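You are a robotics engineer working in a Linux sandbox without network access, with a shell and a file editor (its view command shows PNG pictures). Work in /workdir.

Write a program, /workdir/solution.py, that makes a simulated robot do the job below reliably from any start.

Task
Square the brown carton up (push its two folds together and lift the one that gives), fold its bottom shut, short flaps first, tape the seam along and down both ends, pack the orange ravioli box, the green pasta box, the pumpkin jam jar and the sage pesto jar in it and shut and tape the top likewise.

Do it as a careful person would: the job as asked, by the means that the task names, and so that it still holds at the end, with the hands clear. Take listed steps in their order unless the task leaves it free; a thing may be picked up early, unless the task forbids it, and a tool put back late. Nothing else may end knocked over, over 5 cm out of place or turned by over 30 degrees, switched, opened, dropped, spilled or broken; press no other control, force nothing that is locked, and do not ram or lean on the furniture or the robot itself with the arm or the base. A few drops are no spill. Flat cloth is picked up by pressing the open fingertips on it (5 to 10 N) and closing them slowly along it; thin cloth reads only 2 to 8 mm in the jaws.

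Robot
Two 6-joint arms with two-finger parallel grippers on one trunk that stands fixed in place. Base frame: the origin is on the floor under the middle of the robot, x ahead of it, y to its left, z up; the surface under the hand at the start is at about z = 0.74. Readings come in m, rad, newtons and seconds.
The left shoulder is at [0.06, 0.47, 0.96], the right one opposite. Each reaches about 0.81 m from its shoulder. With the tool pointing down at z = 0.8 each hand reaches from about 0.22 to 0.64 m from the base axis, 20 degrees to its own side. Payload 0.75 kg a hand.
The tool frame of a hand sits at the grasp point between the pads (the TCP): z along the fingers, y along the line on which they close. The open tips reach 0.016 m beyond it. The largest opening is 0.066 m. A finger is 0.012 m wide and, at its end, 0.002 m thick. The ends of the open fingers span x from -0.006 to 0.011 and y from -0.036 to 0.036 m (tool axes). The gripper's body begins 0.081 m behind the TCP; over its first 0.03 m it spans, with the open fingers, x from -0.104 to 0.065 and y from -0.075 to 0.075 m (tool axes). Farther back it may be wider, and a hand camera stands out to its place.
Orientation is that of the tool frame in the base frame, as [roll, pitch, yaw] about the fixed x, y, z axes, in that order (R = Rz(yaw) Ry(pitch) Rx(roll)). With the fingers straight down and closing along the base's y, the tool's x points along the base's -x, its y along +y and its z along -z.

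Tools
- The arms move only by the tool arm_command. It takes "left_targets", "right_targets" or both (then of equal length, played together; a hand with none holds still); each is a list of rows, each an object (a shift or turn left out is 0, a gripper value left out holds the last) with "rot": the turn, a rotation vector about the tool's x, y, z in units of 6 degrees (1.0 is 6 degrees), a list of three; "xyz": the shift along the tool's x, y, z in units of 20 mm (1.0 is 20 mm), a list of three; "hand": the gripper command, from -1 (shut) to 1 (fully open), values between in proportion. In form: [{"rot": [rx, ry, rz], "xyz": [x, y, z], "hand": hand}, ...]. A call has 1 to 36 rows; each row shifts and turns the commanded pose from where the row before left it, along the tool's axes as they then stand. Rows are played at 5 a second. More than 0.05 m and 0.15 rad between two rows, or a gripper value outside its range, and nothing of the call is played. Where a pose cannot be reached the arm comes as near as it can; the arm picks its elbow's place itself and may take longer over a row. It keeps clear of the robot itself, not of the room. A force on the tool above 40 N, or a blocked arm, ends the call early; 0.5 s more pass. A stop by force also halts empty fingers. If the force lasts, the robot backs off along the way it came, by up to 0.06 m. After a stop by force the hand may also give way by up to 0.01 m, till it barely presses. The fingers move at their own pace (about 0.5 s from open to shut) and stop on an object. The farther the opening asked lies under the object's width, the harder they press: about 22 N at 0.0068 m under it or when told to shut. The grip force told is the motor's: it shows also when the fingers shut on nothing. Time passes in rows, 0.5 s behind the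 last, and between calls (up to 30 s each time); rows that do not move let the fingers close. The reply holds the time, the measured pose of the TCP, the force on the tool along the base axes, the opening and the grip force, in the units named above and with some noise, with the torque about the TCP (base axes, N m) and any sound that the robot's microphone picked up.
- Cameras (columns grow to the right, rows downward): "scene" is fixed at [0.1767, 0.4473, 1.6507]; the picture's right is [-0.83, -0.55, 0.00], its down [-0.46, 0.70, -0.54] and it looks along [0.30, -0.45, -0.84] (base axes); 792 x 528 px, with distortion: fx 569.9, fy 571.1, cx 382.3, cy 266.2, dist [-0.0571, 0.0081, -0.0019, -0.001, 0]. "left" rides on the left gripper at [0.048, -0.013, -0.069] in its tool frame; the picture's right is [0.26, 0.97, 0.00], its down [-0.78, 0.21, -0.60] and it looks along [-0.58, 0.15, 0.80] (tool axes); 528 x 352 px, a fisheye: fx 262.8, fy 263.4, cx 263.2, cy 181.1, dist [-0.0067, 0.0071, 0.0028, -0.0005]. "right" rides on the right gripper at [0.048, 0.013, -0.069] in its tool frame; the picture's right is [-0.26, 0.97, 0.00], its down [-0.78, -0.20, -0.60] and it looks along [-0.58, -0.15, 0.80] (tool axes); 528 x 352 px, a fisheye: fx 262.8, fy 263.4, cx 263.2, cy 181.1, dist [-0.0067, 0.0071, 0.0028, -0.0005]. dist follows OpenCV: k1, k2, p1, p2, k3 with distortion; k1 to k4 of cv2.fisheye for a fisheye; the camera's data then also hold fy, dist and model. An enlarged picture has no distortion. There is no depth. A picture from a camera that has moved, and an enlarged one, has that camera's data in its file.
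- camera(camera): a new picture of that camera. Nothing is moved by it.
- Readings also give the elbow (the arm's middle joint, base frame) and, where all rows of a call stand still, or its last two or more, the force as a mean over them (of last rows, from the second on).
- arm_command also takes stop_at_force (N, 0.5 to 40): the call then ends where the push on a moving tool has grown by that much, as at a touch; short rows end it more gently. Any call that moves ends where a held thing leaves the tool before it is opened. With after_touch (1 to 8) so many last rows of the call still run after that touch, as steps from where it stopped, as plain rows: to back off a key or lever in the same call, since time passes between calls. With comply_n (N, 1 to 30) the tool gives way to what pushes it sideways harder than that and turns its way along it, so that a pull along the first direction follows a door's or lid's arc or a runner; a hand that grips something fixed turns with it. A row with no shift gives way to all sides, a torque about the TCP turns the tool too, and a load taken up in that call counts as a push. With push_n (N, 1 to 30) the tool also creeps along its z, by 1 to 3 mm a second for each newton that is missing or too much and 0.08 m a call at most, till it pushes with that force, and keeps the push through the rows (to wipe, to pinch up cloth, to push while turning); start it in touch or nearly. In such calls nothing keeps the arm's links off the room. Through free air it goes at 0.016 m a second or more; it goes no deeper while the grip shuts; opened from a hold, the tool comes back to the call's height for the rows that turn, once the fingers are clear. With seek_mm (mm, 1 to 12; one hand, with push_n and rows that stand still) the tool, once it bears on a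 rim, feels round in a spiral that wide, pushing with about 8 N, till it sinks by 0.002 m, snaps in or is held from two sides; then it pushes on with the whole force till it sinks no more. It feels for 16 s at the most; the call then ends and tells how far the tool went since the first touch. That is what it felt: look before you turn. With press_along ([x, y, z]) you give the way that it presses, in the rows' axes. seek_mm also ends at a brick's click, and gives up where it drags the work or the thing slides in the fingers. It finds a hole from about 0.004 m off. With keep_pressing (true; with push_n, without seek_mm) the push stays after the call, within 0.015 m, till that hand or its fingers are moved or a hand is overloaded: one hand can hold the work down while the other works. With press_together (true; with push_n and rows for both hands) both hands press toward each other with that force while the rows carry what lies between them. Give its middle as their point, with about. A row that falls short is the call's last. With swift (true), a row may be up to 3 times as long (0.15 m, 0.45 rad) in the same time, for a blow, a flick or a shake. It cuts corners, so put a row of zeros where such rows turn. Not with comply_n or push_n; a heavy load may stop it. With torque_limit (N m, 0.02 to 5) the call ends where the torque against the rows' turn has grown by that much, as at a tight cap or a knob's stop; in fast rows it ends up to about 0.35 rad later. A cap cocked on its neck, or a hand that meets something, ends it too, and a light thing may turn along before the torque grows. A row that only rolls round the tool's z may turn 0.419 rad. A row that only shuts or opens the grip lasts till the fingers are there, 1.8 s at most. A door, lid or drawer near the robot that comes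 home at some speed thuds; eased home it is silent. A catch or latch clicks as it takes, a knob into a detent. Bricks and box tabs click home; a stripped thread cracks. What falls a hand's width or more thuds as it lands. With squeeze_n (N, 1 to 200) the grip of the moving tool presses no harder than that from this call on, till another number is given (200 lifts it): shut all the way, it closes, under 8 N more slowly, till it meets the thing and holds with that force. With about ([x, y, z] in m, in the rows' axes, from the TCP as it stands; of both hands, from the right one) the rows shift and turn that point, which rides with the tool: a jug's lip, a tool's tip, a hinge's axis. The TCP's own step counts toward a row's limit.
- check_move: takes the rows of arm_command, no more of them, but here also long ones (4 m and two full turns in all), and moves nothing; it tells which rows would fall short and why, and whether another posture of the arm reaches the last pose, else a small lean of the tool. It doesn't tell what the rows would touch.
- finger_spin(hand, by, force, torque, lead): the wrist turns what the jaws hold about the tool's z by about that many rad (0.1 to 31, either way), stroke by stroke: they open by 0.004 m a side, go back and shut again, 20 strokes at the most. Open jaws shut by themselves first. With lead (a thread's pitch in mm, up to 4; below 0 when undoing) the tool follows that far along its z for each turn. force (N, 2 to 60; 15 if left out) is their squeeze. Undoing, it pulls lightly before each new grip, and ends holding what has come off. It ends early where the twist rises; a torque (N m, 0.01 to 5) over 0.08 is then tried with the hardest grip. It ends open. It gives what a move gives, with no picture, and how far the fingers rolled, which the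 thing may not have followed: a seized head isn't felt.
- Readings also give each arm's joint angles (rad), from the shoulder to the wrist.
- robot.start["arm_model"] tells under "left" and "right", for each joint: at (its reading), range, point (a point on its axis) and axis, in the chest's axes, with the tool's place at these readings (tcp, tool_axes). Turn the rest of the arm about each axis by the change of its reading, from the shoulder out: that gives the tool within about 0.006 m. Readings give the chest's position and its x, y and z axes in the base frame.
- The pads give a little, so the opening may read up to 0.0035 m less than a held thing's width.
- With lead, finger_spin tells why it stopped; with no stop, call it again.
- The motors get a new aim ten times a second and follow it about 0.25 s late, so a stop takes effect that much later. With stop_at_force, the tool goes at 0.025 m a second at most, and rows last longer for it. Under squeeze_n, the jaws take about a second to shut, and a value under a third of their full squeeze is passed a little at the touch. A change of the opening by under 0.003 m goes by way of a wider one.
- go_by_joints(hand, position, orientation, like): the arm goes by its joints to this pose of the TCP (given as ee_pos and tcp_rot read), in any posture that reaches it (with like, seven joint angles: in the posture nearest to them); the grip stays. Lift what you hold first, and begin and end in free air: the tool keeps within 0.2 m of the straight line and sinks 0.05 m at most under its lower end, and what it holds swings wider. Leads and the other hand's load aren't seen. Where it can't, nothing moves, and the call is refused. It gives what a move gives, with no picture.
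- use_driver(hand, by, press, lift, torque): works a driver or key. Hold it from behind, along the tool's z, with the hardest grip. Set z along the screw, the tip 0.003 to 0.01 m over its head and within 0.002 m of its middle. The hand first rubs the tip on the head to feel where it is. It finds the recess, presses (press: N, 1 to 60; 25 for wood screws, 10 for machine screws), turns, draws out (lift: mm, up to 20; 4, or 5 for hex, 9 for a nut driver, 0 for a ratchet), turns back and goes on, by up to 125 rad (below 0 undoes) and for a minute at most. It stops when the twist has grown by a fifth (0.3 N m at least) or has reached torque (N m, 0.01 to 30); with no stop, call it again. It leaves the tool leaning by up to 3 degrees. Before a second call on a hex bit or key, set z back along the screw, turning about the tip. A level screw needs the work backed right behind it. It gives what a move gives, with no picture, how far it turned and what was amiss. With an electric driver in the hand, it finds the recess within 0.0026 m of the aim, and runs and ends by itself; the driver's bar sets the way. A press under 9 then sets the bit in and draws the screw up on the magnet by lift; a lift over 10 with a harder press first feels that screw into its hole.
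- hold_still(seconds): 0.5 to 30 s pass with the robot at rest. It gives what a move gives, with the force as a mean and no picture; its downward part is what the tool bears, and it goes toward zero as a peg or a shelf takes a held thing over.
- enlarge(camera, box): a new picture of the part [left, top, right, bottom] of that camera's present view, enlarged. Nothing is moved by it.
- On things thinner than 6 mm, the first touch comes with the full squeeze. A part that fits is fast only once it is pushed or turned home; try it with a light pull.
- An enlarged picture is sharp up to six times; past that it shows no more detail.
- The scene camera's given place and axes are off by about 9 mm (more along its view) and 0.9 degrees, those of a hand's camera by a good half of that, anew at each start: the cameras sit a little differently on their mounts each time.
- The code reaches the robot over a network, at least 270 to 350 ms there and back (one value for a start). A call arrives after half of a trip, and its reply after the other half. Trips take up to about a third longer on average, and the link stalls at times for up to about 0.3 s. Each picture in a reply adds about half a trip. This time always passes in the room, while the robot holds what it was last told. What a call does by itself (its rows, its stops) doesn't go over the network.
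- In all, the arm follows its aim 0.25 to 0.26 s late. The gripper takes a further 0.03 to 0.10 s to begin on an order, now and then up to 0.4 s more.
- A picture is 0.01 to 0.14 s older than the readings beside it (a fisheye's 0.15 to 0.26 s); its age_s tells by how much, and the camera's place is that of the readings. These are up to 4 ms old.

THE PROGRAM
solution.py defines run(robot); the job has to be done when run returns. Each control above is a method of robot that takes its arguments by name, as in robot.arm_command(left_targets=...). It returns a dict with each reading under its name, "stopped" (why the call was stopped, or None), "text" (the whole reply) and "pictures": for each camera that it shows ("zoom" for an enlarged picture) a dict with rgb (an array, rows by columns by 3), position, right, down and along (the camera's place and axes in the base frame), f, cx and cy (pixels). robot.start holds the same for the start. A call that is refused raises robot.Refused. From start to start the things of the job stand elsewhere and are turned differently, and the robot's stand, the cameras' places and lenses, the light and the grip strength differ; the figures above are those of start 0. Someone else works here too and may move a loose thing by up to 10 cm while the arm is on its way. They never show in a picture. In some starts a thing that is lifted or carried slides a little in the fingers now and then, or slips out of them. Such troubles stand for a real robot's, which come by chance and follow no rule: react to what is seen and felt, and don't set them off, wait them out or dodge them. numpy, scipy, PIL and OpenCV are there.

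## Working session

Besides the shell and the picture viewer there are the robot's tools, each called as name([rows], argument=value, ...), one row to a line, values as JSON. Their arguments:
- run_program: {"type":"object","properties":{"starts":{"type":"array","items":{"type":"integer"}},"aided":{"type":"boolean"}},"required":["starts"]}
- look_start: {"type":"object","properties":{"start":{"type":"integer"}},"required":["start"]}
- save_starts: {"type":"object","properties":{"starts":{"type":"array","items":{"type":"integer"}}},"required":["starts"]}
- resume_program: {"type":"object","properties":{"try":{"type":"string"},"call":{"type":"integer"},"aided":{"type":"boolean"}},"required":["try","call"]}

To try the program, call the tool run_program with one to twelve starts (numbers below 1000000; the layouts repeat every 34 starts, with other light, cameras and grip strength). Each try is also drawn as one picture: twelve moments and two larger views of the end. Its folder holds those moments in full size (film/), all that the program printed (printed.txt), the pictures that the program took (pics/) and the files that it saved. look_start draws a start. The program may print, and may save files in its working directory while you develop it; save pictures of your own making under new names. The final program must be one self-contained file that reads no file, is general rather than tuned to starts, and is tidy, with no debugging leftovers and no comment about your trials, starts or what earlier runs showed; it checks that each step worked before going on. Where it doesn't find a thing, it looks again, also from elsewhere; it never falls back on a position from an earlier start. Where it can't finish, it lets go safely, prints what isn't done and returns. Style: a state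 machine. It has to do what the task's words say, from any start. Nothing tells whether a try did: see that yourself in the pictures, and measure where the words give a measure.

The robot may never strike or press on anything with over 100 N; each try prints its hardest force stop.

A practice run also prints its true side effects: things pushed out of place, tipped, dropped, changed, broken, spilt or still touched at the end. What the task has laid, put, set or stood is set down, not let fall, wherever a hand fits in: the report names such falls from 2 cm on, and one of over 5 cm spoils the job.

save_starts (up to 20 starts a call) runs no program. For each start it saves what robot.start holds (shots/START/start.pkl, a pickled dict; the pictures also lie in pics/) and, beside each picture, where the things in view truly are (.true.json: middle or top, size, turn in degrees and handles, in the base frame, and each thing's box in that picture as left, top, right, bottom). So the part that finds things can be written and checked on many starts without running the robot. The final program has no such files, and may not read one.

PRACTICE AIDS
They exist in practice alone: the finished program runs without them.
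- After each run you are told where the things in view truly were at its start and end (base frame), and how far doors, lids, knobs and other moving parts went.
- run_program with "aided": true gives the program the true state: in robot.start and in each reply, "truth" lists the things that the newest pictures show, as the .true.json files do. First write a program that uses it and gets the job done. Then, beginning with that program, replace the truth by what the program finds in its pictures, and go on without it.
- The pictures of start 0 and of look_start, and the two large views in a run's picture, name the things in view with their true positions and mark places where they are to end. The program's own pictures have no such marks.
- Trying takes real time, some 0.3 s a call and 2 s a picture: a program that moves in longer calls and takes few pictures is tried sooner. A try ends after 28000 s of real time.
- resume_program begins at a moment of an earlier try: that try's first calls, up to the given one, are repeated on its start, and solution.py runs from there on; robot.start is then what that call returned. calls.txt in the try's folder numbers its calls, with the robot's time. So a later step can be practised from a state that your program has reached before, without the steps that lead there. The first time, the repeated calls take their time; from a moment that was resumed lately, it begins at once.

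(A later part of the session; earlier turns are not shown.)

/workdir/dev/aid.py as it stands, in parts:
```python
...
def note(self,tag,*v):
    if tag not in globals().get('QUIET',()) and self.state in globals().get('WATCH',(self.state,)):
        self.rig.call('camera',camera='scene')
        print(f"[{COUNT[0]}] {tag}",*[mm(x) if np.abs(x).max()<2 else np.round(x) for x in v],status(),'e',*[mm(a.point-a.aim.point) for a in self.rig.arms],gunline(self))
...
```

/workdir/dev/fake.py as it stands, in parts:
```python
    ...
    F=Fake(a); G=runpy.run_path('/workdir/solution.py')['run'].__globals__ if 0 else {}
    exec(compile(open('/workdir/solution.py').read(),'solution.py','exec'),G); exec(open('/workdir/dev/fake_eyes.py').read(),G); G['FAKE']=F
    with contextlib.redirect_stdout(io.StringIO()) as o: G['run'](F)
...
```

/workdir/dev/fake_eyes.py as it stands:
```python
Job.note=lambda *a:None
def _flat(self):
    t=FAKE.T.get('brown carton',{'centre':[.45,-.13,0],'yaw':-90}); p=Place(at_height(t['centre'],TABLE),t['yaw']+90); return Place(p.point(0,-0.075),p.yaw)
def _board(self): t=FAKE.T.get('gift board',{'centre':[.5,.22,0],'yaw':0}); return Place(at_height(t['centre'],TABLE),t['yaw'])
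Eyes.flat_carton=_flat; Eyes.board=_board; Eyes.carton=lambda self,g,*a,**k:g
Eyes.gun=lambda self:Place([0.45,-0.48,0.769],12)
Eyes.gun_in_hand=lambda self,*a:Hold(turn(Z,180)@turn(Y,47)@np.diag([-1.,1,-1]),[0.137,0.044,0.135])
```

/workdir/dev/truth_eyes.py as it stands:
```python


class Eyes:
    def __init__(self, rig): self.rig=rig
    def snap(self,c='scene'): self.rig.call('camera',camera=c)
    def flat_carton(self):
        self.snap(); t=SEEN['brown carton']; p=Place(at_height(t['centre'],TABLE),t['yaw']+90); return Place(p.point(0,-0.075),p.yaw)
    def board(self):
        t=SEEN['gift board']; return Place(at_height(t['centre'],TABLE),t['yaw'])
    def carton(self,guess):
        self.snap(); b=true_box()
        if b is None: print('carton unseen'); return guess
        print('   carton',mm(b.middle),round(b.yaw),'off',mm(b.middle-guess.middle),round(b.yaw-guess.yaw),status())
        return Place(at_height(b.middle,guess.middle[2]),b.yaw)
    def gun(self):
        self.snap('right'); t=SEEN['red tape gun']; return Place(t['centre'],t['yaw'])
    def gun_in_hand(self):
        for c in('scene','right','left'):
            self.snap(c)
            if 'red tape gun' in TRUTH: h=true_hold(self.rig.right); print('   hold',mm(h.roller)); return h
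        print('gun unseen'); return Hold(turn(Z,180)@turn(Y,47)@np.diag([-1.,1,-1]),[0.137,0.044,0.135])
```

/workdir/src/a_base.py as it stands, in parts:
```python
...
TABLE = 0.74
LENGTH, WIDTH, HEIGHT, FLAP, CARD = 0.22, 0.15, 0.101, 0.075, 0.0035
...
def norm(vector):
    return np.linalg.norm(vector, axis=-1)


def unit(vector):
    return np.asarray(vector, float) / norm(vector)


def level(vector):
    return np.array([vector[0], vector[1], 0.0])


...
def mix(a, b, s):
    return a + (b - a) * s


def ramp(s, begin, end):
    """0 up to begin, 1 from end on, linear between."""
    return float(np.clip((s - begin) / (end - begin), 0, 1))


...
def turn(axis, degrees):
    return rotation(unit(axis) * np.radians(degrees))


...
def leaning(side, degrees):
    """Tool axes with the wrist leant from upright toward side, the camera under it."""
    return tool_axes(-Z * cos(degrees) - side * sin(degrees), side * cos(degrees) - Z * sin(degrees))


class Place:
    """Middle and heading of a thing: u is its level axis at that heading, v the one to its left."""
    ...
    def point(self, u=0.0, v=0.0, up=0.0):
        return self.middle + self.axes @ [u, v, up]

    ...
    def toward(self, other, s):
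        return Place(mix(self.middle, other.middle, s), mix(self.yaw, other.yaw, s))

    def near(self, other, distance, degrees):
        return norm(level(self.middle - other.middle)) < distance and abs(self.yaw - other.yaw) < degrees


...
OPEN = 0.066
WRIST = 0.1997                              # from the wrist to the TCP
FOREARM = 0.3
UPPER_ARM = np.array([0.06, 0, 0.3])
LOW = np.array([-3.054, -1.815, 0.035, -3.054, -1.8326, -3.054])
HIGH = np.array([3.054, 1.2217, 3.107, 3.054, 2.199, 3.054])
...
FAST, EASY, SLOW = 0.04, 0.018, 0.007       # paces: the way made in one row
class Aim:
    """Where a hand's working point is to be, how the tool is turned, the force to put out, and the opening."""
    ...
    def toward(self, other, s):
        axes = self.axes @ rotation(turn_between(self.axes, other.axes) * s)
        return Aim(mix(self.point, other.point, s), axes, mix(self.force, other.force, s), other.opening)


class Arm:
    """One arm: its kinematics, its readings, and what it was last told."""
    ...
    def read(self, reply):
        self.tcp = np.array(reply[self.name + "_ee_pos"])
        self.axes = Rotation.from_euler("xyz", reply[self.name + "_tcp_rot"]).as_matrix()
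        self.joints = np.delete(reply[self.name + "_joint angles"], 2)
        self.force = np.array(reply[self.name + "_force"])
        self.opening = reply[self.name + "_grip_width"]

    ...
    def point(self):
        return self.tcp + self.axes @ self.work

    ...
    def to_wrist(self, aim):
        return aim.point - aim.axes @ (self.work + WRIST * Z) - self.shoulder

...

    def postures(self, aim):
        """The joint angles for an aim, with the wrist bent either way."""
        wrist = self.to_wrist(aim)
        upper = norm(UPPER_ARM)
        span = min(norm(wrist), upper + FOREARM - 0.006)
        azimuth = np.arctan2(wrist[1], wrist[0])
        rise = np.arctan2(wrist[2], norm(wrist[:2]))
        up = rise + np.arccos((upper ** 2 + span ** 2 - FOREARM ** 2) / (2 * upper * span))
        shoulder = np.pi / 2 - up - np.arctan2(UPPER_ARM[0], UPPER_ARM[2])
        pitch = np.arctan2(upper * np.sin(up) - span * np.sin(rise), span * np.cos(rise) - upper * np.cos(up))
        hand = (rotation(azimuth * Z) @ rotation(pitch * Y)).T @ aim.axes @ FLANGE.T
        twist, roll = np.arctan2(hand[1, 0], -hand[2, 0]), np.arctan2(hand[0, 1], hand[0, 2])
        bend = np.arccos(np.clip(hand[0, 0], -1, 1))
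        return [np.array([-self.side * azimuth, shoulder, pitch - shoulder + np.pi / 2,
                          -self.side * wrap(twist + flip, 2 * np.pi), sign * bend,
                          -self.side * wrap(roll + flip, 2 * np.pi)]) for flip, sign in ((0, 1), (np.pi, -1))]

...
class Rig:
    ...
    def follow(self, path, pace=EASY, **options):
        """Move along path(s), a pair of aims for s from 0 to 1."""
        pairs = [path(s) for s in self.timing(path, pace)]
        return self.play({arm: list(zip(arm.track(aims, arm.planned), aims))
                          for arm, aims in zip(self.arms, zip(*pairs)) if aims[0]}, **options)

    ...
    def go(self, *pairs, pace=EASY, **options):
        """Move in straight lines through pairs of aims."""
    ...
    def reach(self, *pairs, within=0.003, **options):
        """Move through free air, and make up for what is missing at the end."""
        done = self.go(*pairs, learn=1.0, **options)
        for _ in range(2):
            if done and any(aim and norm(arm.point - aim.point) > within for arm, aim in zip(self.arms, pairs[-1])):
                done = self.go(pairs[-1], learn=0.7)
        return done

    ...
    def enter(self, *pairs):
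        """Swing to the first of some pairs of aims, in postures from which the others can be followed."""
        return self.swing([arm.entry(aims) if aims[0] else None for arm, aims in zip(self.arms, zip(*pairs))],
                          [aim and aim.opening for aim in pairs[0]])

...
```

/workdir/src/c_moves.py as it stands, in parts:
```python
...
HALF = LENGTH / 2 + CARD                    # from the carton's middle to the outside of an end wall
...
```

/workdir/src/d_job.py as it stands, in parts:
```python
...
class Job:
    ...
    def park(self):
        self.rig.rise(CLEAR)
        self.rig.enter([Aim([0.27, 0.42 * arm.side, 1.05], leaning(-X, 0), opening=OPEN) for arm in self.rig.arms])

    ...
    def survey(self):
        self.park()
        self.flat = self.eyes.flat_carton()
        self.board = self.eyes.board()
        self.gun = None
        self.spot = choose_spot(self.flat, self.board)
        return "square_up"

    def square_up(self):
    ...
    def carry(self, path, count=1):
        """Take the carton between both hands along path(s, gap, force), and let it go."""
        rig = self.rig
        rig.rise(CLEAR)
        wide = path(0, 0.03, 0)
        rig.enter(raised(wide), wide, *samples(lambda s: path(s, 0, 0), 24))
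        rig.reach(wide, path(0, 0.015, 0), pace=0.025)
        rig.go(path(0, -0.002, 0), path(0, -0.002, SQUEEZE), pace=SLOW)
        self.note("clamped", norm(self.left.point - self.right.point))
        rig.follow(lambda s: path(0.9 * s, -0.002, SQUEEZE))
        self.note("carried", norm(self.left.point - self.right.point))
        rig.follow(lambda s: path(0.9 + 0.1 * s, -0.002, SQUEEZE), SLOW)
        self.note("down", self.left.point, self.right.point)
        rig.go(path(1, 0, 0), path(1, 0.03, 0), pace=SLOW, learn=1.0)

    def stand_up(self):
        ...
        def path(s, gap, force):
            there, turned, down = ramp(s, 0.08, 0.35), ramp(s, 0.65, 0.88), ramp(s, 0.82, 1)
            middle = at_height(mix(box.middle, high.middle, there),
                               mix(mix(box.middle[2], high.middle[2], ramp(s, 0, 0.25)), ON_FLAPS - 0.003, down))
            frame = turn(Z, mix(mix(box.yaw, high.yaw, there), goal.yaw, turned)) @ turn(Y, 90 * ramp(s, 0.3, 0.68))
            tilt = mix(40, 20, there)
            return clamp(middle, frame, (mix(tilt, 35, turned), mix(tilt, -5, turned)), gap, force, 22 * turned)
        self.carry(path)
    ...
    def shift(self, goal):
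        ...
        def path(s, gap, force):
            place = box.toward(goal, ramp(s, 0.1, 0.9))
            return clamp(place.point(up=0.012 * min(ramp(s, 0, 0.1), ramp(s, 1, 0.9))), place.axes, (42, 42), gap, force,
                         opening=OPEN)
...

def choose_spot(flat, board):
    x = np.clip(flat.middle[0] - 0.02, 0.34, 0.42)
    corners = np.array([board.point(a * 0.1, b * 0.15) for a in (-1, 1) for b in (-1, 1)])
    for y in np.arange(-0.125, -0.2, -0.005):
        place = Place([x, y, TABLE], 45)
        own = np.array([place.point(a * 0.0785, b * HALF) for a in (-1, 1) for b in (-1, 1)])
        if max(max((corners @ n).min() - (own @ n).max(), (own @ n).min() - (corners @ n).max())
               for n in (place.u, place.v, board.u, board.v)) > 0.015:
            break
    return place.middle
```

```bash
cd /workdir; python3 - <<'E'
s=open('src/d_job.py').read()
s=s.replace('''        self.spot = choose_spot(self.flat, self.board)
        return "square_up"
''','''        self.edge = self.eyes.table_edge(self.flat)
        self.spot = choose_spot(self.flat, self.board, self.edge)
        return "draw_near"

    def draw_near(self):
        """Slide the flat carton to where the left hand reaches its fold with ease."""
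        rig, flat = self.rig, self.flat
        goal = choose_flat_place(self.left, flat, self.board, self.edge)
        self.note("goal", goal.middle - flat.middle, goal.yaw - flat.yaw)
        if not flat.near(goal, 0.005, 1):
            def press(place, up, force=0.0):
                return None, Aim(place.point(0, -0.02, 0.011 + up), leaning(-place.u, 12), -Z * force, OPEN)
            rig.enter(press(flat, 0.15))
            rig.reach(press(flat, 0.015), pace=0.025)
            rig.go(press(flat, 0), press(flat, 0, 9), pace=SLOW)
            rig.follow(lambda s: press(flat.toward(goal, s), 0, 9), SLOW)
            rig.go(press(goal, 0.03), learn=1.0)
            self.park()
            self.flat = self.eyes.flat_carton()
            self.note("missed", self.flat.middle - goal.middle, self.flat.yaw - goal.yaw)
        return "square_up"
''')
s=s.replace('''            there, turned, down = ramp(s, 0.08, 0.35), ramp(s, 0.65, 0.88), ramp(s, 0.82, 1)''','''            there, turned, down = ramp(s, 0.06, 0.25), ramp(s, 0.65, 0.88), ramp(s, 0.82, 1)''')
s=s.replace("turn(Y, 90 * ramp(s, 0.3, 0.68))","turn(Y, 90 * ramp(s, 0.35, 0.68))").replace("tilt = mix(40, 20, there)","tilt = mix(50, 20, ramp(s, 0.22, 0.4))")
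s=s.replace("mix(tilt, -5, turned)","mix(tilt, -15, turned)")
s=s.replace("wide = path(0, 0.03, 0)","wide = path(0, 0.025, 0)").replace("path(1, 0.03, 0)","path(1, 0.022, 0)").replace("(42, 42)","(45, 50)")
s=s[:s.index("def choose_spot")]+'''def outline(place, half_u, half_v):
    return np.array([place.point(a * half_u, b * half_v) for a, b in ((1, 1), (-1, 1), (-1, -1), (1, -1))])


def gap_between(one, other):
    """Width of the widest strip along a side that parts two rectangles; below zero where they overlap."""
    normals = [unit(level(corners[0] - corners[k])) for corners in (one, other) for k in (1, 3)]
    return max(max((one @ n).min() - (other @ n).max(), (other @ n).min() - (one @ n).max()) for n in normals)


def choose_spot(flat, board, edge):
    """Where to work on the standing carton: off the board, on the table, and in reach of both hands."""
    def cost(spot):
        gap = gap_between(outline(Place(spot, 45), WIDTH / 2 + CARD, HALF), outline(board, 0.1, 0.15))
        return (norm(spot - [min(0.38, flat.middle[0] + 0.01), -0.13, TABLE]) + 10 * max(0, 0.02 - gap)
                + 5 * max(0, edge + 0.085 - spot[0]) + 3 * max(0, norm(spot[:2] - [0.06, 0.47]) - 0.7))
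    return min((np.array([x, y, TABLE]) for x in np.arange(0.31, 0.415, 0.01) for y in np.arange(-0.2, -0.1, 0.01)),
               key=cost)


def choose_flat_place(left, flat, board, edge):
    """The nearest place for the flat carton at which its left fold is well within the left hand's reach."""
    def cost(place):
        gap = gap_between(outline(place, 0.126, 0.185), outline(board, 0.1, 0.15))
        stretch = left.stretch(Aim(place.point(0, 0.19), leaning(place.v, 19)))
        return (norm(place.middle - flat.middle) + 0.002 * abs(place.yaw - flat.yaw) + 5 * max(0, stretch - 0.57)
                + 6 * max(0, 0.03 - gap) + 3 * max(0, edge + 0.07 - place.middle[0]))
    others = [Place(flat.middle + [x, y, 0], flat.yaw + yaw) for x in np.arange(-0.1, 0.001, 0.01)
              for y in np.arange(0, 0.061, 0.01) for yaw in (-8, 0, 8, 16)]
    best = min(others, key=cost)
    return best if cost(best) < cost(flat) - 0.04 else flat
'''
open('src/d_job.py','w').write(s)
s=open('dev/truth_eyes.py').read()
s=s.replace("    def carton(","    def table_edge(self,flat): return min(0.31,flat.middle[0]-0.15)\n    def carton(")
open('dev/truth_eyes.py','w').write(s)
s=open('dev/fake_eyes.py').read()
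s=s.replace("def _flat(self):\n","def _flat(self,*a):\n    import sys; g=sys._getframe(1).f_locals.get('goal')\n    if g: return g\n")+"Eyes.table_edge=lambda self,flat:min(0.31,flat.middle[0]-0.15)\n"
open('dev/fake_eyes.py','w').write(s)
E
./mk -t -s return_gun && python3 dev/fake.py 14 0 1 8 19 23 24 30 32 2>&1 | cut -c1-170
```

```text
FAKE 14 survey right reach 0.6 [ 354.  -25. 1025.]
FAKE 14 done 250 s 77 calls == cut done [81] 250s  | ? tNone
FAKE 0 done 266 s 85 calls == cut done [89] 266s  | ? tNone
FAKE 1 fold_long_flaps left reach 0.599 [ 306. -102. 1031.]
FAKE 1 done 263 s 84 calls == cut done [88] 263s  | ? tNone
FAKE 8 done 266 s 85 calls == cut done [89] 266s  | ? tNone
FAKE 19 fold_long_flaps left reach 0.596 [ 326.  -92. 1031.]
FAKE 19 done 267 s 85 calls == cut done [89] 267s  | ? tNone
FAKE 23 square_up left reach 0.598 [ 307. -166.  835.]
FAKE 23 stand_up left jump [ 1.17  0.61  1.6   1.4   0.07 -1.45] [ 1.17  0.55  1.57  0.59  0.12 -0.63]
FAKE 23 done 264 s 85 calls == cut done [89] 264s  | ? tNone
FAKE 24 done 270 s 86 calls == cut done [90] 270s  | ? tNone
FAKE 30 done 266 s 85 calls == cut done [89] 266s  | ? tNone
FAKE 32 fold_short_flaps left reach 0.593 [322. -92. 898.]
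FAKE 32 fold_long_flaps left reach 0.593 [ 326. -101. 1002.]
FAKE 32 done 265 s 85 calls == cut done [89] 265s  | ? tNone
```

```bash
cd /workdir; python3 - <<'E'
s=open('src/a_base.py').read()
s=s.replace('''    def postures(self, aim):''','''    def eased(self, aim):
        """The aim with the wrist leant toward the shoulder as far as the arm's length demands."""
        for _ in range(30):
            wrist = self.to_wrist(aim)
            if norm(wrist) < LONGEST:
                break
            axes = turn(np.cross(wrist, aim.point - self.shoulder - wrist) * -1, -1) @ aim.axes
            aim = Aim(aim.point, axes, aim.force, aim.opening)
        return aim

    def postures(self, aim):''')
s=s.replace("turn(np.cross(wrist, aim.point - self.shoulder - wrist) * -1, -1)","turn(np.cross(aim.point - self.shoulder, wrist), 1)")
s=s.replace("        wrist = self.to_wrist(aim)\n        upper","        aim = self.eased(aim)\n        wrist = self.to_wrist(aim)\n        upper")
s=s.replace("FOREARM = 0.3\n","FOREARM = 0.3\nLONGEST = 0.586                             # from the shoulder to the wrist, short of a straight arm\n")
open('src/a_base.py','w').write(s)
exec(s)
a=Arm('left'); m=Aim([0.42,-0.05,0.9],leaning(X,0)); print(a.stretch(m),a.stretch(a.eased(m)),a.eased(m).axes[:,2])
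E
```

```text
0.6513389977576961 0.5841204837703519 [ 0.17589556 -0.25407136 -0.95105652]
```

```bash
cd /workdir; ./mk -t -s fold_long_flaps && python3 dev/fake.py 14 0 1 8 19 23 24 30 32 2>&1 | cut -c1-170
```

```text
FAKE 14 done 139 s 33 calls == fold_short_flaps done [36] 139s  | ? tNone
FAKE 0 done 155 s 41 calls == fold_short_flaps done [44] 155s  | ? tNone
FAKE 1 done 152 s 40 calls == fold_short_flaps done [43] 152s  | ? tNone
FAKE 8 done 155 s 41 calls == fold_short_flaps done [44] 155s  | ? tNone
FAKE 19 done 156 s 41 calls == fold_short_flaps done [44] 156s  | ? tNone
FAKE 23 stand_up left jump [ 1.17  0.62  1.59  1.3   0.07 -1.35] [ 1.17  0.56  1.56  0.56  0.13 -0.61]
FAKE 23 done 154 s 41 calls == fold_short_flaps done [44] 154s  | ? tNone
FAKE 24 done 160 s 42 calls == fold_short_flaps done [45] 160s  | ? tNone
FAKE 30 done 156 s 41 calls == fold_short_flaps done [44] 156s  | ? tNone
FAKE 32 done 154 s 41 calls == fold_short_flaps done [44] 154s  | ? tNone
```

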